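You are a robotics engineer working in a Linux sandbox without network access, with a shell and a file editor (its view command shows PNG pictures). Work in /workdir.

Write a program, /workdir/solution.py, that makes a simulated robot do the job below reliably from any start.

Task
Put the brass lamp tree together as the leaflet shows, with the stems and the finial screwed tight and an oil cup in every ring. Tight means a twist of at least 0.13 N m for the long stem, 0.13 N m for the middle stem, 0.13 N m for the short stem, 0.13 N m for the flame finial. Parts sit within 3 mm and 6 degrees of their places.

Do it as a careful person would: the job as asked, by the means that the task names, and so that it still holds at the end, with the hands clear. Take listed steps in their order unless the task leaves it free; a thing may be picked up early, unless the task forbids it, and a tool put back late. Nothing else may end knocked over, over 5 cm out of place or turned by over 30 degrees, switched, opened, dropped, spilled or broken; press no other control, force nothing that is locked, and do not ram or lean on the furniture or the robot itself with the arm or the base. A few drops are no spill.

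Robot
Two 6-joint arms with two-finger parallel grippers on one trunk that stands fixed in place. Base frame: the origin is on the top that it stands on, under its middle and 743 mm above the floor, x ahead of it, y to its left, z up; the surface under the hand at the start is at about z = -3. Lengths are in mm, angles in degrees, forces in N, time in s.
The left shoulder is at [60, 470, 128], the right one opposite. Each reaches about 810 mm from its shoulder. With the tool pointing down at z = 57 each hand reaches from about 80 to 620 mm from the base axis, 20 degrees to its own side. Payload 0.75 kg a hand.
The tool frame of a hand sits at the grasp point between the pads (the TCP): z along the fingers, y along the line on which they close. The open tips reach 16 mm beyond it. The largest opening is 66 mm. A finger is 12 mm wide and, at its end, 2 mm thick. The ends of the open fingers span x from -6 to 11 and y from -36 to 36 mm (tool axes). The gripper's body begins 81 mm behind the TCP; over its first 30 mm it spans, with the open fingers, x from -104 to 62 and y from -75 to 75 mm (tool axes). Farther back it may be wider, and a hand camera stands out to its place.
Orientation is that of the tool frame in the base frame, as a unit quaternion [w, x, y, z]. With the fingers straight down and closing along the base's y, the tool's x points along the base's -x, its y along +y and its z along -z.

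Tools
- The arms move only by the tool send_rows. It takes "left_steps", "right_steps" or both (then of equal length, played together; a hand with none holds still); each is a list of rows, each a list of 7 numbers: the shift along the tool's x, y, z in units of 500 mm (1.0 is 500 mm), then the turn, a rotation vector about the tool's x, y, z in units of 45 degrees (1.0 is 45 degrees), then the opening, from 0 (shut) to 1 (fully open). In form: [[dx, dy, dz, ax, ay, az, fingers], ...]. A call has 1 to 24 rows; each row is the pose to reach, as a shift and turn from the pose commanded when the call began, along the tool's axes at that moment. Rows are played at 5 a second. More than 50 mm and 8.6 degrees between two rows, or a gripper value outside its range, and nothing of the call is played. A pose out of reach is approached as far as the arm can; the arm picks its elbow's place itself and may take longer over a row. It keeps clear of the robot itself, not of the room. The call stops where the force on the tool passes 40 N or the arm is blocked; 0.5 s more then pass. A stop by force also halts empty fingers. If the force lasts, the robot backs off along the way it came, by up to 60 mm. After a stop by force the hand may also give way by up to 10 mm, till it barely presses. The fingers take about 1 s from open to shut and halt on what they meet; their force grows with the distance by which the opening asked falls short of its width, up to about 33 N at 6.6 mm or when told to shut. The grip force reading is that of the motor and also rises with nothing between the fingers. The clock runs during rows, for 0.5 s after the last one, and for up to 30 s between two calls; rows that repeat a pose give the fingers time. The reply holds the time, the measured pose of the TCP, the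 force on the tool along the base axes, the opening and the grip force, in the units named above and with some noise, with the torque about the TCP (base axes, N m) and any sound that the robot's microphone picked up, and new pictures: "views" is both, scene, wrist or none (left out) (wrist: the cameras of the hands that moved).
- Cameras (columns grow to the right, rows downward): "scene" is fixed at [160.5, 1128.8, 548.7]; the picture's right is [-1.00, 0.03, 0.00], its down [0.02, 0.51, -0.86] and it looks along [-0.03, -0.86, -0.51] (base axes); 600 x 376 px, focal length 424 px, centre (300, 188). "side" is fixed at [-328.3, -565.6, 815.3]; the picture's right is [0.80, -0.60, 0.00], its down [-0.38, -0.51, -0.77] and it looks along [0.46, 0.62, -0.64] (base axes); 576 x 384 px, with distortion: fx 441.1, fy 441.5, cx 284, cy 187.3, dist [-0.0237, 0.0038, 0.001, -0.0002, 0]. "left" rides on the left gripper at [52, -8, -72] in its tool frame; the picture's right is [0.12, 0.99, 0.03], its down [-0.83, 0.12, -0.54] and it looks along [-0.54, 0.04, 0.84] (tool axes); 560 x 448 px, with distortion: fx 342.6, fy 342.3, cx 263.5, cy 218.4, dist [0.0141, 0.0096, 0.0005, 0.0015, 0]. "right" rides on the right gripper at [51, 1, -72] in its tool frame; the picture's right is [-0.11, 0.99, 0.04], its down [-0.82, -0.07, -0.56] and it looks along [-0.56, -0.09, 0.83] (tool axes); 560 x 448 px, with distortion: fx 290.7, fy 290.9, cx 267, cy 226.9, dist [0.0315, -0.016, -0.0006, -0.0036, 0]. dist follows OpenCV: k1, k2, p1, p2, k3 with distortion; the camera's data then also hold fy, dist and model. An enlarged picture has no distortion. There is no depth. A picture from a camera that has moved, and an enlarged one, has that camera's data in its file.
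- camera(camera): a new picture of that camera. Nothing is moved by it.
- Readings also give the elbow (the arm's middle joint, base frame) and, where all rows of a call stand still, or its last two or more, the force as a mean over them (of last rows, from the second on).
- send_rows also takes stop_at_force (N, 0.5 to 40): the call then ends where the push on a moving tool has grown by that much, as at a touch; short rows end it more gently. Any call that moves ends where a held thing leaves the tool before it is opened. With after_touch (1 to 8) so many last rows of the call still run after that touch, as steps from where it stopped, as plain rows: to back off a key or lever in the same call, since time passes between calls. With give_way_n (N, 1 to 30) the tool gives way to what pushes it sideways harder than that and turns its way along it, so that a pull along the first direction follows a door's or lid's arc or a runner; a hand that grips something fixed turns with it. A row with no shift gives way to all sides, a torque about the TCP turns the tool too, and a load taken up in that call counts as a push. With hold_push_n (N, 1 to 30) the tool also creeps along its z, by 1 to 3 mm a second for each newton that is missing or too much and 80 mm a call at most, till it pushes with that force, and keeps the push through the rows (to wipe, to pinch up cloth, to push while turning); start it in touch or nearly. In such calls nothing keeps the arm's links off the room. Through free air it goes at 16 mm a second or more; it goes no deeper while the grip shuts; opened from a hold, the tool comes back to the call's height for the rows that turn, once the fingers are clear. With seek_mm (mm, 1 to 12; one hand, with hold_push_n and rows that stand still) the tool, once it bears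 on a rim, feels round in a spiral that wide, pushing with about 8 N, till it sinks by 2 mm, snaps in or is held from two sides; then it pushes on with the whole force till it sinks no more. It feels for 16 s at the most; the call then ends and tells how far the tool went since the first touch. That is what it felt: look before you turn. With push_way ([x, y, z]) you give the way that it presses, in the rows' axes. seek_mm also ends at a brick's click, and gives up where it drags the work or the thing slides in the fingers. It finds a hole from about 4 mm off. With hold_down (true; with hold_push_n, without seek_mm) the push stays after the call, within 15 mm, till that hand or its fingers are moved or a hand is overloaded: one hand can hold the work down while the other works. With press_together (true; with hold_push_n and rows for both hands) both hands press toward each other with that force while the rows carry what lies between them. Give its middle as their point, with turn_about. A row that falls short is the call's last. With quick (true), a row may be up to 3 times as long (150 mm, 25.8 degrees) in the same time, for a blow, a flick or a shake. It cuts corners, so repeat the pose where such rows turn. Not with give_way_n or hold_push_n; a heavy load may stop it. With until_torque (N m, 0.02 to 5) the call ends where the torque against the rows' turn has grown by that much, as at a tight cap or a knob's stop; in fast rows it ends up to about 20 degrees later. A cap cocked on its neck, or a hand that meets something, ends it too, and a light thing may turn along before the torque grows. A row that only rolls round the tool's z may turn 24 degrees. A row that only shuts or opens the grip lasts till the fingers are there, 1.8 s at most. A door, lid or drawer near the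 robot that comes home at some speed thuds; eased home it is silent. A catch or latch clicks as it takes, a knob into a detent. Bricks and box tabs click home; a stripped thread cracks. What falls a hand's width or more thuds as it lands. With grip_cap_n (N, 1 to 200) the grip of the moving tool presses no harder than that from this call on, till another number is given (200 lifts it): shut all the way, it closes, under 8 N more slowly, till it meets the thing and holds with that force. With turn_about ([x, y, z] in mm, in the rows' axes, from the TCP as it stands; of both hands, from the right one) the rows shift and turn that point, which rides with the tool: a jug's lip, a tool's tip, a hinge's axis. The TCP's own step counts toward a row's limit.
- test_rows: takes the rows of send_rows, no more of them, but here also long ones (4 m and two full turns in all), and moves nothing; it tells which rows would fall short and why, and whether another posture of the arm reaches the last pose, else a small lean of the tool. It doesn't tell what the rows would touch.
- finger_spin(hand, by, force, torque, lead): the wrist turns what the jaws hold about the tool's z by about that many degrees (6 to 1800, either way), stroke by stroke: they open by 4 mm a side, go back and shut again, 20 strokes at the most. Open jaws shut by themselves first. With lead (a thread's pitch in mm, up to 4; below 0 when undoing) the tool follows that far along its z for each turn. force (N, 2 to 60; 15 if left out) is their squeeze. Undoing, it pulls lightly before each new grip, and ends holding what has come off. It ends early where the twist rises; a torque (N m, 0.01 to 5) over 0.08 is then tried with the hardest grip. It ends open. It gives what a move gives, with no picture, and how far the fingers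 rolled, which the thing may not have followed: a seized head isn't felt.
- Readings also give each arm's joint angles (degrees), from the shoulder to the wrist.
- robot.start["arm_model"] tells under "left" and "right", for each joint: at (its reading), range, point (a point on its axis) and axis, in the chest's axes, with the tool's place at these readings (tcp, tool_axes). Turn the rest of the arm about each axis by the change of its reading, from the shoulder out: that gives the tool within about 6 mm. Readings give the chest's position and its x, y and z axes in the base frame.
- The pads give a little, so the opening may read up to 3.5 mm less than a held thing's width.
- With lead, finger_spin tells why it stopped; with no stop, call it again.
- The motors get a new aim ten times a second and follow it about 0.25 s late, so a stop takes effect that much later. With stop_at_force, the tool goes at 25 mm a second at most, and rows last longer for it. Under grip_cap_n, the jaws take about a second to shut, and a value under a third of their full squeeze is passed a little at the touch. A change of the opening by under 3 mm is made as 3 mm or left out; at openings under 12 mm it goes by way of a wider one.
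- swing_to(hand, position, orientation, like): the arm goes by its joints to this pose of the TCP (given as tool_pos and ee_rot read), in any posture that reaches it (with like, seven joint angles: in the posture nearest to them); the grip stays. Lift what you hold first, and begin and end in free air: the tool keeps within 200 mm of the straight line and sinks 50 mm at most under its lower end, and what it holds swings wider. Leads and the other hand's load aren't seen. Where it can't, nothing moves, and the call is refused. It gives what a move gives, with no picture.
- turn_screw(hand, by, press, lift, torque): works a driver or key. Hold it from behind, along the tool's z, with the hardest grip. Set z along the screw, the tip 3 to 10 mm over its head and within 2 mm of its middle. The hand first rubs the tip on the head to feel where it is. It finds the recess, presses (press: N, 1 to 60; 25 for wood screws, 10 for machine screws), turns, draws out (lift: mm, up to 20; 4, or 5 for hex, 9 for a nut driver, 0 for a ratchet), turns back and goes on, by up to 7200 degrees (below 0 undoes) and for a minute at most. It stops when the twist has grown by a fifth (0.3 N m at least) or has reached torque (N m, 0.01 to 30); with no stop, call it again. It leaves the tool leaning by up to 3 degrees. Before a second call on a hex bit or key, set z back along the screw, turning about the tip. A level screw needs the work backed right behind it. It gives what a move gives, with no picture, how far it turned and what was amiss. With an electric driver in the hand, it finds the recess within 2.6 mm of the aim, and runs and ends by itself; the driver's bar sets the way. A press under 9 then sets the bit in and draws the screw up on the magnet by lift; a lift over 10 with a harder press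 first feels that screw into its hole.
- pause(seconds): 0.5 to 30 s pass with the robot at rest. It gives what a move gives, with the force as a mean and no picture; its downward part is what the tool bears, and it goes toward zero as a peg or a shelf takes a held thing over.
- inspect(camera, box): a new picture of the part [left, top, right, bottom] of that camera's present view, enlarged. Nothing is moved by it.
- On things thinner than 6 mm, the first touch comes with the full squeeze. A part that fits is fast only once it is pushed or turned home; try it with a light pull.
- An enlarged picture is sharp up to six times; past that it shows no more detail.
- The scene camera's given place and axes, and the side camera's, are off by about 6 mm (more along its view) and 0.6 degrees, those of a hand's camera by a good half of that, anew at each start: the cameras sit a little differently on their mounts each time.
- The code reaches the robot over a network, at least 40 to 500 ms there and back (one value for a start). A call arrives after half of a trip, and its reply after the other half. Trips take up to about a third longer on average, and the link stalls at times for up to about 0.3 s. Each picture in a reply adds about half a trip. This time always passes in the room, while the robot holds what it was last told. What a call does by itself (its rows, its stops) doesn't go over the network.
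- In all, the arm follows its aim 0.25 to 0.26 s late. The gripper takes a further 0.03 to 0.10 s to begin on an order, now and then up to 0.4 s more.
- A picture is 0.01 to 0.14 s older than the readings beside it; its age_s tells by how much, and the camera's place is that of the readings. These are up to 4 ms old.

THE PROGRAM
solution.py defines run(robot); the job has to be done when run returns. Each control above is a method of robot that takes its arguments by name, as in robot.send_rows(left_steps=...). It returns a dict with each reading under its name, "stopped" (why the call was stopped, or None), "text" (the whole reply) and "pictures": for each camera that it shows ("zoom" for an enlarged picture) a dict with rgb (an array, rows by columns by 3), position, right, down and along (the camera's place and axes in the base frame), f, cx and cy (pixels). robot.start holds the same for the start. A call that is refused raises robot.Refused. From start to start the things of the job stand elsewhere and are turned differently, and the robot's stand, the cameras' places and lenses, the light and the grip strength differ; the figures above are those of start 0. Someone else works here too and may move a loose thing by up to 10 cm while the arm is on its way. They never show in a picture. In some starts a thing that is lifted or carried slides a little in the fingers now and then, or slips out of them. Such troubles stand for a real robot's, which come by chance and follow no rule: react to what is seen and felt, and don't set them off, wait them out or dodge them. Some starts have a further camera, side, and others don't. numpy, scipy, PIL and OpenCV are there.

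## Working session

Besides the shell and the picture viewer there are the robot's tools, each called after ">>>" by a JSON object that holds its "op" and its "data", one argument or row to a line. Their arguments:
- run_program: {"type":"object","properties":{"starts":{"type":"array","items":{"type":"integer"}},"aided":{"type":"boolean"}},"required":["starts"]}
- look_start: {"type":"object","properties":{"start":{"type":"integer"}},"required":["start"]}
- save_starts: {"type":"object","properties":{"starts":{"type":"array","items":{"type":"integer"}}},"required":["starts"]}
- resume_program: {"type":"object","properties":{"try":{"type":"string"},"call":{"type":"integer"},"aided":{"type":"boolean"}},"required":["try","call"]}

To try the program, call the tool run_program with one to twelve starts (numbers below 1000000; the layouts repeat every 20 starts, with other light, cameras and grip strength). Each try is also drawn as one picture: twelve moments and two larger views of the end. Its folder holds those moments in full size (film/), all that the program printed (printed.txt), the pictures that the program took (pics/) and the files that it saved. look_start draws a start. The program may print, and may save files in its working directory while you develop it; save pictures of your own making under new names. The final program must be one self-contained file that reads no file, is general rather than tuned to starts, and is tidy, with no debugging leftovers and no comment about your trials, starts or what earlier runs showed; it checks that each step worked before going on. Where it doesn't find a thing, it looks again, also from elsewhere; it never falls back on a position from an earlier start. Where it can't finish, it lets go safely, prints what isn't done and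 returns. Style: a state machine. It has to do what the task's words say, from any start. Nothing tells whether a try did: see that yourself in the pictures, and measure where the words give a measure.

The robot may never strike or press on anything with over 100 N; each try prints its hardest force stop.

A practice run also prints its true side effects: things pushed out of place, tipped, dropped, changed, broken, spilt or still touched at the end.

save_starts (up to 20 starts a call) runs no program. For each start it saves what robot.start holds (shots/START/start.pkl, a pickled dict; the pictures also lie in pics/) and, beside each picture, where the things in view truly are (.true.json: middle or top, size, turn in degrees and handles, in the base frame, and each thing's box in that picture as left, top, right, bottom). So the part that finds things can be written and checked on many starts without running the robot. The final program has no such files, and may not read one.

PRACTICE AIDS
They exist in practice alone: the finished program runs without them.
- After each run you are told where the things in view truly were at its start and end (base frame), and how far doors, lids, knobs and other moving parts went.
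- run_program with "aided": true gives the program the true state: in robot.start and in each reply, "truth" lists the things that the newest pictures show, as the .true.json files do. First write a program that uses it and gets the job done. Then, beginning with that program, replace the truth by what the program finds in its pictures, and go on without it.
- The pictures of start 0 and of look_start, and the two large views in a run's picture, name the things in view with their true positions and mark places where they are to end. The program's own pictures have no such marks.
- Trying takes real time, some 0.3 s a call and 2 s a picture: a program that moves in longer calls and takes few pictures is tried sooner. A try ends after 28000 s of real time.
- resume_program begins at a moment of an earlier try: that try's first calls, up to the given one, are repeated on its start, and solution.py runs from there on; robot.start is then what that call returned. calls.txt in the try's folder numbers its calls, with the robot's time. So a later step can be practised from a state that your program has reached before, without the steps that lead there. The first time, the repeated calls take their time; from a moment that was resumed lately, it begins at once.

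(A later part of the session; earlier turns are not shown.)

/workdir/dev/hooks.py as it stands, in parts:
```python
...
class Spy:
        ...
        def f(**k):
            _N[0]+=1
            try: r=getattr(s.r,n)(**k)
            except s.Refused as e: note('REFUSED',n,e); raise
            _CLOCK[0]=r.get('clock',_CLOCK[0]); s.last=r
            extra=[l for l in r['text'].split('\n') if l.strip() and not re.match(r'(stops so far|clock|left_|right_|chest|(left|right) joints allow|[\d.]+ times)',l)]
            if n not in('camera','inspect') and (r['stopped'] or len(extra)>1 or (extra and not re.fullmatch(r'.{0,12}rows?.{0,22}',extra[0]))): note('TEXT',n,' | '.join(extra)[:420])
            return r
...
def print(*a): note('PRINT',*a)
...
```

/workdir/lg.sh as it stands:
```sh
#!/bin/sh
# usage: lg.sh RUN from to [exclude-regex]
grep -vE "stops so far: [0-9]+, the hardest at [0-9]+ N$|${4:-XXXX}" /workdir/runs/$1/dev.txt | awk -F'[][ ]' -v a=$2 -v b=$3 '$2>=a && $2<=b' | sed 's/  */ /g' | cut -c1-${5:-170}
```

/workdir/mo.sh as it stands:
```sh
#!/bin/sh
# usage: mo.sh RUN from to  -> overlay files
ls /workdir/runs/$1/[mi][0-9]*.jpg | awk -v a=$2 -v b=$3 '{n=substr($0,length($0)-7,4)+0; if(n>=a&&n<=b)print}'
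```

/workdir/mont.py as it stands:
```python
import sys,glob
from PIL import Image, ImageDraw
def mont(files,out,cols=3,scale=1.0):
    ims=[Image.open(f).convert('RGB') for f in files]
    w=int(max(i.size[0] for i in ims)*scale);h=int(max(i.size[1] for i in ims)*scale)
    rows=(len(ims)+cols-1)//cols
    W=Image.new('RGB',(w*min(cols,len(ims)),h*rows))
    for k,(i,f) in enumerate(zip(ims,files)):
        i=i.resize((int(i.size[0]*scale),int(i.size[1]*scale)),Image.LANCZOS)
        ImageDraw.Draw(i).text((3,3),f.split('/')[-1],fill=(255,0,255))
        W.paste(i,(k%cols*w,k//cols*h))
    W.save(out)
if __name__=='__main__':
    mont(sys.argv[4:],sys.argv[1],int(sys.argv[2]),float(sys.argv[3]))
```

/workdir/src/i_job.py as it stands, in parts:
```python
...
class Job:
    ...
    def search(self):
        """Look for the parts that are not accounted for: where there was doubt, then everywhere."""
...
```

View /workdir/pics/m1.png

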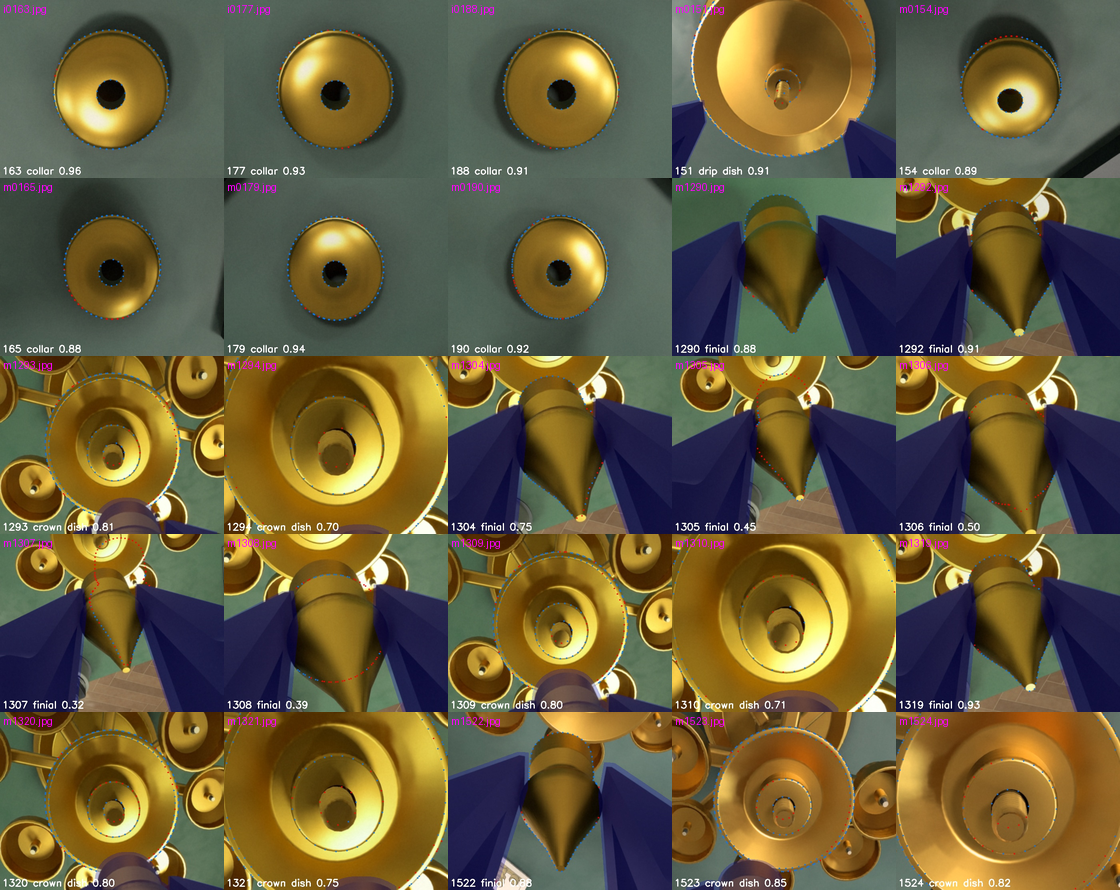

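```bash
cd /workdir && for s in 109 104 107; do echo == $s; awk '/ON 17/{f=1} f' runs/028_start$s/dev.txt | grep -E "PICK|PRESS|in hand|REGRIP|PRINT" | sed 's/  */ /g' | cut -c1-110 | head -$([ $s = 109 ] && echo 30 || echo 11); done; ./lg.sh 028_start104 1525 1533 "XX" 150;  ./lg.sh 028_start109 1295 1301 "XX" 150
```

```text
== 109
[1266 t1648] PICK left finial 83.70 [264.3 391.1 -78.1] cost 34.01 leans 40 44 to [260. 0. -1.7] 
[1273 t1660] in hand [ 3.4 -0.3 10.1] axis [-39.6 0.2 -41.5] w 24.80
[1275 t1665] in hand [ 3.4 -0.3 9.9] axis [-39.5 0.3 -41.5] w 24.80
[1282 t1680] PICK right finial 0 [ 259.7 -1.4 -120. ] cost 8.13 leans 0 0 to [ 303.7 -181.6 253.4] FINAL
[1290 t1695] in hand [ 1.3 -0.1 4. ] axis [ -1.3 0. -57.3] w 22.80
[1292 t1699] in hand [ 1.6 -0.2 3.4] axis [ -0.9 0. -57.3] w 22.80
[1301 t1712] PRESS finial rise 15.1 [-0.1 -0.3 16.3] -> [-3. -1.6 11. ] F [-2.6, -3.3, 6.3]
[1308 t1716] in hand [ 2.7 -0.7 1.3] axis [ -1.9 3.4 -57.2] w 22.30
[1316 t1727] PRESS finial rise 15.1 [-0.5 -0.1 14.1] -> [ 1.2 0.5 11. ] F [-0.7, -1.1, 4.8]
[1319 t1731] in hand [ 2.3 -0.4 2.4] axis [ -2.8 5. -57. ] w 22.30
[1325 t1738] PRINT Trouble: the finial sits askew in the fingers
[1329 t1745] in hand [ 2.1 -0.4 2.6] axis [ -3. 5.2 -57. ] w 22.30
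[1335 t1754] PICK right finial 0 [ 480. -220.8 -60. ] cost 3.45 leans 0 0 to [ 303.3 -182. 253.4] FINAL
[1345 t1770] in hand [ 2.5 -0.2 4.8] axis [ -0.6 0.6 -57.3] w 23.40
[1347 t1774] in hand [ 2.5 -0.2 4.8] axis [ -0.6 0.6 -57.3] w 23.40
[1352 t1781] PRESS finial rise 15.1 [ 0. -0.1 16.5] -> [0.5 0.2 9.9] F [-5.3, -5.9, 0.5]
[1355 t1784] in hand [ 2.6 -0.3 4.5] axis [ -1.4 2.1 -57.2] w 23.20
[1361 t1793] PRESS finial rise 15.1 [ 0.2 0.5 15.8] -> [0.8 0.3 9.9] F [-3.7, -4.5, 2.6]
[1364 t1797] in hand [ 2.6 -0.3 4.4] axis [ -2.1 3.1 -57.2] w 23.10
[1377 t1814] PRESS finial rise 15.1 [ 2.8 -0.3 16.5] -> [ 0.7 -0.1 10. ] F [-6.4, -6.9, 0.9]
[1380 t1818] in hand [ 2. -0.3 4.6] axis [ -3.3 4.9 -57. ] w 23.10
[1392 t1833] PRINT Trouble: the finial sits askew in the fingers
[1396 t1840] in hand [ 1.7 -0.3 4.9] axis [ -3.7 5.1 -56.9] w 22.90
[1402 t1850] PICK right finial 0 [219.2 -20.3 -0.7] cost 3.36 leans 0 0 to [ 303.8 -181. 253.4] FINAL
[1410 t1861] in hand [ 2.2 -0.2 4.5] axis [ -1.7 1. -57.3] w 23.10
[1412 t1864] in hand [ 2.3 -0.2 4.4] axis [ -1.6 1. -57.3] w 23.10
[1425 t1883] PRESS finial rise 15.1 [ 0.1 -0.5 16.6] -> [ 0. -0.5 9.9] F [-2.8, -3.5, 4.0]
[1428 t1886] in hand [ 2.3 -0.3 4.2] axis [ -2.5 2.3 -57.2] w 22.90
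[1434 t1895] PRESS finial rise 15.1 [-0.2 0.1 16.2] -> [-0.9 -0.9 9.5] F [-7.1, -7.4, 3.9]
[1437 t1899] in hand [ 3.4 -0.4 3.7] axis [ -3.4 4.2 -57. ] w 22.80
== 104
[1441 t2142] PICK left finial 83.70 [180.1 406.7 39.9] cost 49.26 leans 40 44 to [360. 460. -10.1] 
[1448 t2154] in hand [ 2.7 -0. 9.5] axis [-39.7 -0.5 -41.3] w 22.80
[1451 t2162] in hand [ 2.7 -0. 9.6] axis [-39.8 -0.6 -41.2] w 22.80
[1457 t2172] PICK left finial 0 [ 360.1 459.6 -120. ] cost 17.16 leans 0 0 to [229.1 54.8 228.3] FINAL
[1464 t2185] in hand [ 0.1 -0.1 6.4] axis [ 0.5 -0.7 -57.3] w 22.80
[1467 t2194] in hand [-0.2 -0.1 6.7] axis [ 0.3 -0.7 -57.3] w 22.80
[1472 t2202] PRESS finial rise 14.3 [-0.4 -0.2 13.7] -> [ 0.1 -1. 10.1] F [-3.5, 7.1, 1.5]
[1475 t2206] in hand [-0.2 -0.1 7.4] axis [ -0.5 -0.1 -57.3] w 22.80
[1488 t2227] PRESS finial rise 14.3 [ 0.1 -0.8 14.9] -> [ 0.1 -0.8 9.8] F [-1.7, 0.3, 6.6]
[1491 t2231] in hand [-0.1 -0.1 7.4] axis [ -1.4 1.3 -57.3] w 22.80
[1499 t2244] PRESS finial rise 14.3 [-1.7 -2.1 13.9] -> [-1.1 -1.4 11.3] F [-0.2, 0.5, 5.5]
== 107
[1391 t1828] PICK left finial 83.70 [453.3 212.6 242.5] cost 64.58 leans 0 0 to [440. 220. 7.] 
[1400 t1860] in hand [ 3.7 -0. 11.3] axis [56.9 -0.1 -6.8] w 24.30
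[1403 t1868] in hand [ 3.8 -0.1 11.3] axis [56.9 -0.1 -6.8] w 24.30
[1409 t1877] PICK left finial 83.70 [435.1 218. 100.4] cost 34.87 leans 40 44 to [460. 280. -3.2] 
[1416 t1890] in hand [ 3.8 -0. 10.8] axis [ 40.2 -0.5 -40.9] w 24.30
[1419 t1897] in hand [ 3.8 -0.1 10.7] axis [ 40.1 -0.6 -41. ] w 24.30
[1425 t1907] PICK left finial 0 [459.9 281.1 -99.6] cost 9.65 leans 0 0 to [269. 132.7 251. ] FINAL
[1438 t1928] in hand [-0.8 0. 5.1] axis [ -0.1 -0.7 -57.3] w 23.20
[1440 t1931] in hand [-0.9 -0. 5.2] axis [ -0.3 -0.7 -57.3] w 23.20
[1447 t1941] PRESS finial rise 15.0 [-0.4 0.2 16. ] -> [-0.2 0.4 8.9] F [-1.7, 1.7, 6.7]
[1462 t1966] REGRIP h 9.23 w 23.60
[1525 t2282] move l 2 [227. 54.9 295.7] err [-0.5 0.3 1.5] dq [ 0.01 -0.1 -0.18 -0.15 0.11 -0.01] F [6.2, -15.9, 8.7] w 22.40
[1526 t2284] move l 2 [228.7 53.1 272.8] err [ 0.8 -0.1 0. ] dq [ 0.05 0.06 -0.09 0.11 -0.02 0.27] F [6.7, -17.5, 9.1] w 22.40
[1527 t2286] move l 1 [228.8 53.1 272.8] err [-0.3 0.4 -1.1] dq [ 0.01 -0.02 0.28 -0.06 -0.01 -0.26] F [-1.7, 4.2, -4.6] w 22.40
[1528 t2287] move l 1 [228.8 53.2 271.7] err [ 0. -0.6 -0.1] dq [-0.02 -0.05 0.08 -0.03 -0.25 0.22] F [1.5, -5.4, 1.9] w 22.40
[1529 t2289] move l 1 [228.8 53.2 271.7] err [-0.1 -0.2 -0.4] dq [ 0.01 -0.04 0.14 -0.06 -0.16 -0.02] F [2.4, -7.6, 1.8] w 22.40
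[1529 t2289] PRINT Trouble: the finial sits askew in the fingers
[1529 t2289] STATE recover
[1530 t2290] PRINT Trouble: the left arm cannot reach that far
[1530 t2290] STATE recover
[1531 t2291] PRINT Trouble: the left arm cannot reach that far
[1531 t2291] STATE recover
[1532 t2293] PRINT Trouble: the left arm cannot reach that far
[1532 t2293] STATE finish
[1533 t2297] move l 1 [230. 517. 290.] err [-1. 0.8 3.1] dq [ 0.16 0.16 -0.72 0.16 0.77 -0.24] F [5.5, -1.0, 5.3] w 22.40
[1533 t2297] PRINT Not done: finial
[1533 t2297] END real 3537.45 cpu 41.28
[1295 t1701] move r 2 [ 302.1 -181.7 317.2] err [-0.4 0.2 -1.8] dq [-0. 0.17 0.14 0.12 0.12 -0.01] F [-8.1, -8.7, -9.0] w 22.80
[1296 t1703] move r 2 [ 302.1 -181.7 295.3] err [0.5 0. 1.3] dq [ 0.03 0.12 -0.41 -0.16 0.27 -0.25] F [9.1, 10.7, 6.4] w 22.80
[1297 t1705] move r 1 [ 302.1 -181.7 296.6] err [1.1 0.7 0.1] dq [-0.02 0.01 -0.03 -0.08 -0.33 0.42] F [5.1, 6.4, 4.0] w 22.80
[1298 t1706] move r 1 [ 302.1 -181.7 296.7] err [ 0.5 0.2 -0.2] dq [ 0. -0.06 0.11 -0.08 -0.25 -0.02] F [3.4, 3.0, 2.2] w 22.80
[1299 t1708] move r 1 [ 302.1 -181.7 296.5] err [ 0.5 0.2 -0. ] dq [ 0. 0. 0. -0.07 -0.14 -0.02] F [7.6, 8.0, 5.3] w 22.80
[1300 t1709] move r 1 [ 302.1 -181.7 296.5] err [-0. -0.2 0.1] dq [-0.01 0.11 -0.16 -0.01 0.24 -0.01] F [3.4, 4.7, 1.2] w 22.80
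[1301 t1712] move r 1 [ 302.9 -180.9 284.4] err [-3. -1.6 6.8] dq [ 0.02 -0.97 -0.08 0.33 0.18 -0.32] F [-2.6, -3.3, 6.3] w 22.50
[1301 t1712] PRESS finial rise 15.1 [-0.1 -0.3 16.3] -> [-3. -1.6 11. ] F [-2.6, -3.3, 6.3]
```

```bash
cd /workdir && grep -h PRESS runs/028*/dev.txt | sed 's/\[ */[/g; s/  */ /g' | python3 -c "
import sys,re,collections
D=collections.defaultdict(list)
for l in sys.stdin:
    m=re.search(r'PRESS (.*) rise (\S+) \[(.*?)\] -> \[(.*?)\]',l); b=[float(x) for x in m[4].split()]
    D[m[1]].append('%.1f(%.0f)'%(b[2]-(float(m[2])-4 if 'cup' not in m[1] else 0),(b[0]**2+b[1]**2)**.5))
for k,v in D.items(): print(k,*v)
"
```

```text
drip dish -6.6(1) -6.9(1) -7.8(2) -5.2(1) -1.7(2) -4.7(2) -3.5(0) -4.2(1) -6.1(0)
collar -7.8(1) -1.5(1) -2.7(1) -4.5(1) -7.4(2) -6.4(1) -1.0(3) -7.2(2) -1.8(2) -8.4(0)
long stem -6.1(2) -4.4(2) -3.3(0) -4.7(2) 0.9(3) -4.5(2) -5.1(1) -3.5(1) -4.8(1)
large cross -6.3(1) 0.9(1) -4.8(1) -6.1(0) -5.1(1) -5.7(0) -4.7(1) -9.2(2) -8.0(0)
large cup -1.8(0) -0.2(0) -0.2(0) -2.3(1) -1.9(1) 0.3(1) -2.1(1) 0.4(1) -0.9(1) 0.2(0) -2.0(1) -2.0(2) -0.3(1) -1.2(1) -2.5(0) 0.7(1) -3.3(1) -2.9(1) -0.4(1) -1.5(1) -2.9(1) -2.2(2) -2.3(1) -0.7(1) 0.0(1) -0.5(2) -2.1(1) 0.3(1) -0.2(2) 1.0(0) -2.6(0) -0.6(0) -1.4(1) -2.1(1)
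middle stem -6.6(1) -4.6(2) -2.7(2) -6.2(2) -6.9(3) -2.6(1) -6.5(2)
small cross -6.8(1) -5.4(0) -1.9(1) -1.0(0) -5.8(0) -4.6(0) -8.5(2) -6.3(1)
small cup -3.0(1) 9.0(1) 1.0(0) 6.4(2) -0.3(1) 4.9(2) -1.2(2) -1.7(1) 2.2(2) 2.3(1) -0.8(3) 0.3(1) 0.1(1) -0.0(1) -1.0(1) -1.4(0) -1.8(1) -0.9(2)
short stem -6.0(1) -5.1(2) -5.8(1)
crown dish -8.8(1) -4.8(1) -5.2(0)
finial -0.2(1) -0.5(1) 1.0(2) 0.4(3) -0.3(1) -2.1(0) -0.1(3) -0.1(1) -1.2(1) -1.2(1) -1.1(1) -1.2(0) -1.6(1) -1.1(1) -1.4(0) -1.2(0)
```

```bash
cd /workdir && ./lg.sh 028_start108 990 1003 "move" 130; echo; ./lg.sh 028_start100 972 989 "move|small cup 0.[0-4]" 130; echo;  ./lg.sh 028_start102 1022 1051 "move" 130; python3 mont.py pics/m1.png 5 0.4 $(./mo.sh 028_start108 992 1002) $(./mo.sh 028_start100 975 989) $(./mo.sh 028_start102 1030 1051)
```

```text
[991 t1280] match left small cup 0.89 at [193.5 90.4 231.4] off [ 0.3 -0.1 0.5 -0.2 0.3 0. ]
[991 t1280] in hand [4.7 0. 7.9] axis [ -1.2 0.9 -57.3] w 32.50
[992 t1280] match left small cross 0.88 at [225.9 76.2 185.9] off [ 0.2 -0.3 3.5 -0.4 1. 0.1]
[998 t1291] PRESS small cup rise 11.0 [ 0.4 -0.1 11.3] -> [-1.2 2.4 -0.8] F [-1.7, 7.3, 2.0]
[1001 t1296] STATE check
[1002 t1296] match left small cup 0.93 at [182.3 98.9 189.1] off [ 0.9 0.9 3.7 -0.1 0.6 0. ]
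[1002 t1296] PRINT Trouble: the small cup is not seated
[1002 t1296] STATE recover
[1002 t1296] STATE search
[1002 t1296] PICK left small cup 0 [183.2 99.8 -40. ] cost 2.88 leans 0 1 to [182.3 98.9 189.1] FINAL

[974 t1286] match right small cup 0.73 at [211.1 84.9 239.1] off [-0.5 0.3 -0.7 -0.2 0.6 -0. ]
[975 t1286] match right small cup 0.80 at [210.8 81. 240. ] off [-3.4 -3.7 4.7 -3.1 0.3 -0. ]
[975 t1286] in hand [3.1 2.6 3.5] axis [-47.6 0.9 -31.9] w 34.60
[975 t1286] SLID small cup [ 1.8 2.9 -9.3 0.2 14.9 0.2]
[976 t1286] match right small cross 0.71 at [238.7 146.6 195. ] off [-0.3 -2.7 0.8 -0.2 0.1 0.3]
[985 t1302] PRESS small cup rise 11.0 [ 0.1 -1.1 11.3] -> [ 0. -1.2 9. ] F [-4.6, -10.9, 6.2]
[988 t1309] STATE check
[989 t1309] PRINT Trouble: the small cup did not stay on the lamp
[989 t1309] STATE recover
[989 t1309] STATE search

[1024 t1806] match right large cup 0.94 at [ 189.3 -149.5 128.8] off [ 1.6 -2.1 -2.7 -0.1 0.5 0. ]
[1025 t1806] match right large cup 0.95 at [203.6 15.3 128.8] off [-0.7 -0.3 -2.9 -0.1 0.3 0. ]
[1026 t1806] match right large cup 0.95 at [278.8 -74.3 128.8] off [ 1. 0.1 -2.3 0.3 0.4 -0. ]
[1027 t1806] match right large cup 0.87 at [114. -59.9 128.8] off [-0.9 -2.5 -3.6 -0.4 0.6 0. ]
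[1028 t1806] HEADINGS 85.91 lfoo:-81 lste:29 lcro:-93 mste:-72
[1028 t1806] PICK right small cross 0 [ 279.4 -241.5 -26.4] cost 7.26 leans 0 0 to [197. -66.7 189.6] FINAL
[1030 t1815] match right small cross 0.89 at [ 279.4 -241.5 -6.6] off [-0.6 -0.8 -0.9 -0.1 -0.2 -0.1]
[1035 t1825] match right small cross 0.79 at [ 277.9 -243.3 35.7] off [-0.2 -0. -0.6 -0.3 -0.7 0.2]
[1036 t1825] match right small cross 0.62 at [ 277.7 -243.3 35. ] off [ 0.5 0.2 1. 0.3 -0.9 -0.8]
[1036 t1825] in hand [ 3.4 -0.1 10.4] axis [ -0.9 -0.6 -57.3] w 28.90
[1039 t1834] match right small cross 0.83 at [196.6 -53.2 230.8] off [-0. 0.5 -0.5 0.5 -0.8 0.4]
[1040 t1834] match right small cross 0.57 at [196.5 -52.7 230.3] off [-0. -0.6 0.9 -0.7 0.8 -1. ]
[1040 t1834] in hand [ 3.5 -0.1 10.3] axis [ -0.4 0. -57.3] w 28.90
[1041 t1834] match right middle stem 0.85 at [197. -66.7 135.8] off [ 0.2 -2.4 -2.3 -0.2 0.2 0. ]
[1046 t1848] PRESS small cross rise 25.1 [-0.3 -0.3 25.6] -> [-0.4 1.3 19.2] F [-2.2, -8.3, -0.5]
[1050 t1858] STATE check
[1051 t1858] match right small cross 0.14 at [196.9 -68.1 189.6] off [ 1.7 -0.6 -1.5 -1.8 1.9 0.2]
[1051 t1858] PRINT Trouble: the small cross did not stay on the lamp
[1051 t1858] STATE recover
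[1051 t1858] STATE search
```

View /workdir/pics/m1.png

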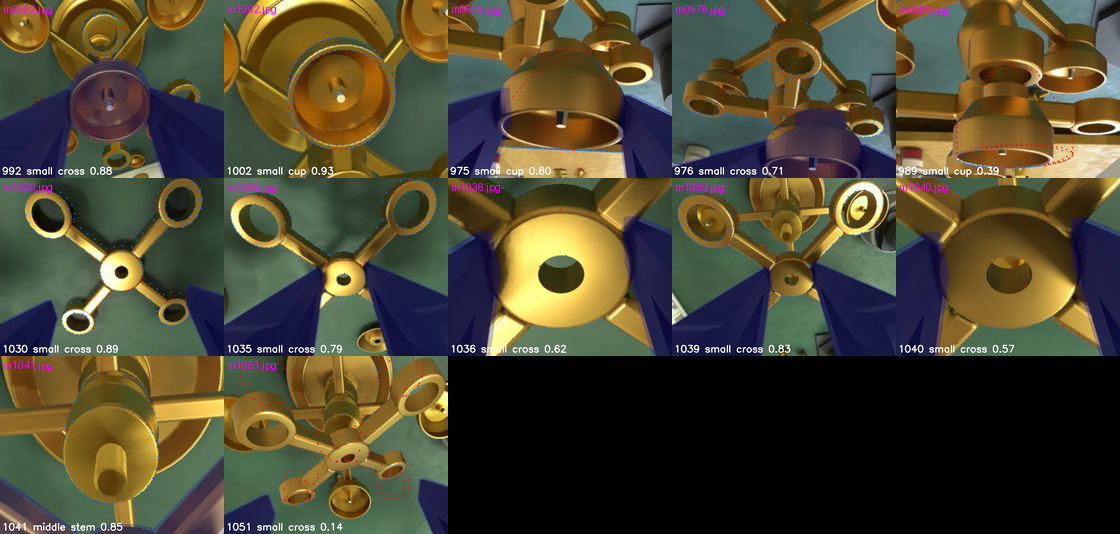

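```bash
cd /workdir && cat > dev/zs.py <<'E'
import re,sys,glob,collections,numpy as np
names=None
for d in sorted(glob.glob(f'/workdir/runs/{sys.argv[1]}_start*')):
    D=collections.defaultdict(list); L=open(d+'/dev.txt').read().split('\n')
    for i,l in enumerate(L):
        m=re.search(r'match (\w)\w+ (.*) (\d\.\d\d) at \[(.*?)\] off \[(.*?)\]',l)
        if m and float(m[3])>.7:
            at=[float(x) for x in m[4].split()]; off=[float(x) for x in m[5].split()]
            if 'in hand' in L[i+1] or ('in hand' in L[i+2] and m[2] in L[i+1]): continue
            D[m[1],'T' if at[2]<18 else 'L',m[2]].append(off[2])
        m=re.search(r'in hand \[(.*?)\]',l)
        if m:
            k=re.search(r'match (\w)\w+ (.*) \d\.\d\d at',L[i-1]); v=[float(x) for x in m[1].split()]
            if 'cup' in k[2]: D[k[1],'H','z'].append(v[2]-11); D[k[1],'H','x'].append(v[0]-3.5); D[k[1],'H','y'].append(v[1])
    ab=lambda n:''.join(w[0] if j==0 and ' ' in n else w[:3] for j,w in enumerate(n.split()))
    for a in 'lr':
        print(d[-3:],a,' | '.join(w+' '+' '.join('%s%+.1f'%(ab(k[2]),np.median(v)) for k,v in D.items() if k[:2]==(a,w)) if w!='T' else 'T%+.1f'%np.median(sum([v for k,v in D.items() if k[:2]==(a,w)],[0])) for w in 'THL'))
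E
python3 dev/zs.py 028; python3 - <<'E'
import glob,numpy as np,json,sys
np.set_printoptions(precision=1,suppress=True,linewidth=200)
for d in sorted(glob.glob('/workdir/runs/028*')):
    c=eval(open(sorted(glob.glob(d+'/ck*'))[-1]).read())
    print(d[-3:],*[ (np.array(a[1])[:3,3],np.array(a[0][12:])) for a in c['arms']][:2].__repr__().replace('array','').split())
E
```

```text
100 l T-0.2 | H z-1.5 x-0.6 y+0.0 | L ddis+0.4 col-0.9 lste+0.1 lcro+0.2 lcup-0.4 mste-0.4 scro+0.2 scup+0.4
100 r T-0.1 | H z-4.8 x+0.4 y+1.2 | L scro+0.8
101 l T-0.1 | H z-1.3 x-0.4 y-0.1 | L ddis+0.2 col+2.0 lste-0.4 lcro+0.6 lcup-0.8 mste+0.0 scro+0.4
101 r T-0.3 | H z+0.4 x-1.0 y-0.2 | L ddis+0.1 lcro+0.9 lcup+1.2 mste+0.8
102 l T-0.3 | H z+2.4 x+1.1 y+0.2 | L ddis-1.1 lste-1.2 lcro-0.7 lcup-2.4
102 r T-0.2 | H z-0.7 x+0.4 y-0.2 | L ddis+0.5 col+0.1 lste-1.4 lcro-1.0 lcup-2.3 mste-1.8
104 l T+0.0 | H z-0.9 x+0.2 y+0.0 | L ddis+0.1 col-1.0 lste+0.1 lcro+0.6 lcup-0.9 mste+0.2 scro-1.2 scup+0.3 sste+0.2 cdis+0.9
104 r T+0.3 | H z-0.2 x+0.5 y-0.3 | L ddis+1.9 col+2.7 lcro+1.1 lcup-0.2 mste+1.2 scro+0.9 scup+1.2 sste-0.3 cdis+1.2
106 l T+0.1 | H z-2.0 x+0.9 y+0.2 | L lcup-0.6 lcro+2.7
106 r T+0.0 | H z-0.5 x-0.5 y-0.2 | L ddis+1.1 col+2.3 lste+0.7 lcro+1.1 lcup-0.6
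107 l T+0.0 | H z-0.1 x+0.5 y+0.1 | L ddis+0.5 col+2.3 lste+0.3 lcro+0.2 lcup-0.9 mste+0.3 scro+0.1 scup+0.5 sste+0.2 cdis+1.0 fin+1.2
107 r T+0.1 | H z-1.9 x-0.1 y-0.2 | L ddis+0.2 lcro+0.8 lcup+0.8 mste-0.3 scro+0.7 scup+1.7 sste+0.4
108 l T+0.0 | H z+0.5 x+0.7 y+0.0 | L ddis+1.1 col+3.0 lste+0.8 lcro+1.5 lcup+1.2 mste+2.5 scro+2.9 scup+3.6
108 r T+0.2 | H z-1.4 x+0.2 y+0.1 | L ddis-0.5 col+0.9 lcro+0.5 lcup+0.0
109 l T+0.0 | H  | L 
109 r T+0.1 | H z-0.8 x-0.1 y-0.1 | L ddis+1.5 col+2.3 lste+0.7 lcro+0.9 lcup-0.2 mste+1.1 scro+0.8 scup+1.3 sste+1.3 cdis+1.1 fin+2.7
100 [(([ 52.4, -10. , -71.2]), ([-0.1, -0. , -0.2, 0.2, -0.1, -0. ])), (([ 49., 8., -75.]), ([-0.3, -0.2, 0.3, 0.2, -0.3, 0. ]))]
101 [(([ 47.3, -2.9, -72.5]), ([-0.2, -0.2, -0.1, -0.1, -0. , -0. ])), (([ 51.2, -0. , -74. ]), ([-0.4, -0.3, -0.1, 0.2, -0.1, -0. ]))]
102 [(([ 47.5, -8.7, -71.6]), ([-0.9, 0.2, 0.5, -0.1, 0.1, -0. ])), (([ 56.7, 4. , -72.2]), ([-0.2, -0.2, 0.2, -0.1, 0.2, -0.1]))]
104 [(([ 55.7, 0.9, -76.3]), ([-0.2, -0.1, -0.5, -0.1, 0.1, -0. ])), (([ 41.7, 5.7, -68. ]), ([-0.1, -0.1, 0. , 0.1, 0.1, 0. ]))]
106 [(([ 58.3, -9.4, -72.2]), ([ 0.3, 0.1, -0. , -0.1, 0.2, 0. ])), (([ 53.5, 13.1, -77.5]), ([ 0.2, -0.2, -0.2, -0.3, -0.2, -0. ]))]
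107 [(([ 53.3, -0.7, -73.7]), ([ 0.2, -0. , -0. , 0. , 0.2, 0. ])), (([ 50.2, 7.8, -77.1]), ([ 0. , -0.2, 0.5, -0.1, 0.2, 0. ]))]
108 [(([ 49.2, -6.9, -73.6]), ([ 0.2, -0. , -0.8, 0.2, -0.2, -0. ])), (([ 59.2, 2.4, -78.3]), ([-0.6, 0.5, 0.5, 0.2, 0.2, 0. ]))]
109 [(([ 54.9, -1.1, -70.3]), ([ 0.1, -0.2, 0. , 0.2, 0.1, -0. ])), (([ 45.3, -3.8, -71.3]), ([ 0.3, -0.1, 0.3, -0. , -0.2, 0. ]))]
```

```bash
cd /workdir && python3 mont.py pics/m1.png 2 1.0 runs/028_start102/m1041.jpg runs/028_start102/m1040.jpg
```

```text
(no output)
```

View /workdir/pics/m1.png

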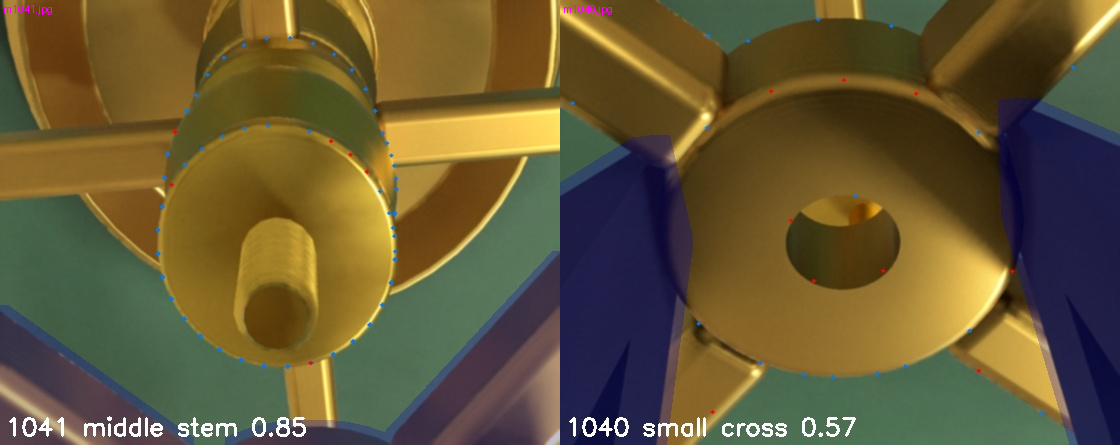

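```bash
cd /workdir && ./lg.sh 028_start101 930 945 "XX" 130 | grep -v match; echo; ./lg.sh 028_start101 998 1016 "XX" 200 | grep -v match; echo; ./lg.sh 028_start102 548 556 "XX" 260;  echo; ./lg.sh 028_start107 994 1003 "match" 130
```

```text
[930 t1450] move r 1 [ 292.9 -150.2 9.6] err [-0.3 0.1 0.1] dq [ 0.02 0.01 -0.02 0.04 0.09 0.18] F [2.7, 1.1, 3.5] w 43.90
[932 t1454] move r 3 [ 291.9 -150.1 54.2] err [-1.9 -1.3 -4. ] dq [ 0.12 0.09 0.73 -0.06 -0.63 -0.1 ] F [0.8, -1.2, -9.1] w 28.20
[934 t1454] in hand [ 1.9 -0.2 11. ] axis [ 20. -0.2 -53.7] w 28.20
[935 t1459] move r 2 [254.6 23.7 240.6] err [ 2.1 -0.1 -0.2] dq [-0.18 0.59 -1. -0.08 0.79 -0.22] F [-7.4, -16.5, -9.8] w 27.90
[937 t1459] in hand [ 1.4 -0.2 15.8] axis [ 18.3 -0.4 -54.3] w 27.90
[937 t1459] SLID small cross [-0.2 0. 4.8 -0.1 1.8 -0.4]
[938 t1459] PRINT Trouble: the right arm cannot reach that far
[938 t1459] STATE recover
[940 t1464] move r 2 [256.6 24.2 270. ] err [-0.3 -0.1 -0.6] dq [-0.03 -0.09 0.29 0.15 -0.12 0.21] F [-8.6, -18.4, -12.0] w 27.90
[941 t1468] move r 2 [ 378.7 -126.3 53.6] err [-1.4 4.8 1. ] dq [ 0.45 0.25 -0.56 0.28 0.16 -0.38] F [0.0, 2.1, 2.2] w 27.90
[943 t1468] in hand [ 1.3 -0.2 16.2] axis [ 18.1 -0.3 -54.4] w 27.90
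[944 t1471] move r 3 [ 378.6 -126.2 21. ] err [ 0.6 -1.4 0.6] dq [-0.22 -0.15 0.12 0.18 0.07 -0.05] F [0.9, 1.6, 2.6] w 27.50
[945 t1474] move r 1 [ 378.6 -126.2 12. ] err [ 1.9 -0.4 2.4] dq [-0.13 -0.3 0.04 -0.17 -0.22 0.56] F [2.5, 2.0, 6.4] w 27.90

[998 t1572] CHECKPOINT ON 11 small cross
[999 t1572] TRUTH lfoo:-98 lste:-23 lcro:-68 mste:-160 scro:-24
[999 t1572] PICK left small cup 0 [ 60.4 120.1 0.4] cost 5.35 leans 0 0 to [253.9 118.8 185.8] FINAL
[1000 t1577] move l 2 [ 60.1 116.7 73.4] err [ 0.8 -1.9 1. ] dq [ 0.15 0.19 -0.48 -0.05 0.21 0.03] F [0.8, -2.5, 4.3] w 66.00
[1002 t1580] move l 3 [ 60.1 116.6 39.4] err [-2.2 0.9 -0. ] dq [-0.47 -0.05 0.08 0.25 0.13 -0.96] F [-0.5, -2.1, 3.8] w 50.00
[1003 t1582] move l 1 [ 59.9 116.6 39.4] err [-0.8 -0.4 -0.2] dq [ 0.06 -0.01 0.05 -0.42 -0.21 0.6 ] F [-1.4, -4.2, -1.4] w 50.00
[1004 t1584] move l 2 [ 60.1 116.6 23.4] err [ 2. 0.8 -0.4] dq [0.22 0. 0.09 0.24 0.06 0.18] F [-1.7, -0.7, 2.4] w 50.00
[1005 t1586] move l 1 [ 60.2 116.6 23. ] err [-0. 0.9 -0. ] dq [ 0.01 0.03 -0.04 -0.02 0.33 -0.07] F [-0.4, 0.1, -0.8] w 50.00
[1007 t1590] move l 4 [ 60. 116.8 67.9] err [-1.1 1.1 -1.1] dq [-0.15 -0.18 0.49 -0.05 -0.48 0.31] F [0.6, 0.0, -6.7] w 33.70
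[1008 t1590] in hand [ 3.1 -0.2 10.1] axis [ 0.1 -0. -57.3] w 33.70
[1009 t1593] TEXT send_rows heard: thud | stopped in row 6 (left hand): the held thing left the tool; the commanded pose is now the measured one
[1009 t1593] PRINT Trouble: the left arm was stopped: stopped in row 6 (left hand): the held thing left the tool; the commanded pose is now the measured one
[1009 t1593] STATE recover
[1012 t1599] move l 4 [108.2 157.9 240.7] err [ 0.3 2.9 -1. ] dq [-0.1 -0.39 0.6 0.36 0. -0.29] F [-0.5, 4.6, -5.7] w 16.00
[1013 t1601] STATE search
[1014 t1603] move l 1 [109.1 178.5 246.5] err [-1.8 -0.8 -1.4] dq [-0.21 0.06 0.2 -0.25 -0.3 0.09] F [-2.0, 8.2, -6.9] w 66.00

[548 t945] move l 1 [140.5 28.6 19.2] err [-1.5 -1.2 1.7] dq [-0.23 -0.16 -0.14 0.06 0.02 0.11] F [-12.7, 21.5, 22.0] w 42.90
[549 t947] move l 1 [140.5 28.6 19.2] err [-1.5 -1.3 1.5] dq [-0.25 -0.19 -0.06 0.11 -0.12 0.07] F [-10.7, -1.8, 26.9] w 42.90
[550 t949] move l 1 [140.5 28.6 19.2] err [-1.5 -1.3 1.4] dq [-0.25 -0.18 -0.05 0.1 -0.13 0.07] F [-9.1, -3.2, 26.3] w 42.90
[552 t954] PRINT Trouble: the left arm did not get where it was sent
[552 t954] STATE recover
[554 t958] move l 3 [165. 39.8 65.7] err [-1. -0.4 1.1] dq [-0.04 0.03 -0.29 -0.21 0.29 0.01] F [-0.5, 1.3, -7.7] w 27.70
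[555 t960] move l 1 [234.5 94.7 59. ] err [ 0.2 -0.7 2.4] dq [ 0.04 -0.35 -0.04 -0.09 -0.06 -0.13] F [5.0, -15.3, -3.6] w 27.70
[556 t960] match left short stem 0.85 at [240.2 119.3 53. ] off [-1.6 0.7 -0.2 -1.3 0.1 0.7]
[556 t960] in hand [ 2.4 0.3 11. ] axis [ 49.9 -0.9 -28.1] w 27.70

[994 t1340] in hand [ 3.7 -0.1 10.1] axis [ 19.1 -0.6 -54. ] w 34.20
[995 t1344] move l 2 [231.3 121.7 264.4] err [ 1.6 0.1 -1. ] dq [ 0.18 -0.23 0.45 0.1 -0.65 -0.04] F [-0.3, 0.6, 0.9] w 34.20
[996 t1344] in hand [ 3.6 0.1 10.3] axis [ 19.7 -1. -53.8] w 34.20
[998 t1346] move l 3 [238.9 165.7 259.6] err [-1.3 0.4 1. ] dq [-0.19 -0.12 -0.01 0.06 0.22 0.04] F [5.5, -10.6, 4.8] w 34.20
[999 t1348] move l 2 [238.9 165.7 233.6] err [ 0.3 -0.3 0.4] dq [-0.05 0.18 -0.3 0.12 0.24 0.23] F [5.9, -11.3, 3.6] w 34.20
[1000 t1352] move l 1 [239.9 164.2 219.2] err [-1.6 1.1 5.2] dq [ 0.08 -0.79 -0.02 -0.4 0.16 0.02] F [-3.3, 6.0, 6.2] w 34.20
[1000 t1352] PRESS small cup rise 11.0 [ 0.3 -0.3 11.4] -> [-1.5 0.7 2.2] F [-3.3, 6.0, 6.2]
[1001 t1354] PRINT Trouble: the left arm cannot reach that far
[1001 t1354] STATE recover
[1002 t1356] PRINT Trouble: the left arm cannot reach that far
[1002 t1356] STATE recover
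[1002 t1356] STATE search
[1003 t1360] move l 2 [230. 517. 290.] err [-0.1 -1.4 -2.1] dq [-0.19 -0.01 0.43 -0.2 -0.13 -0.36] F [4.9, -1.0, 5.4] w 66.10
[1003 t1360] PICK right small cup 0 [ 33.9 -291.1 16.9] cost 33.82 leans 50 50 to [303.5 93.5 194.5] FINAL
```

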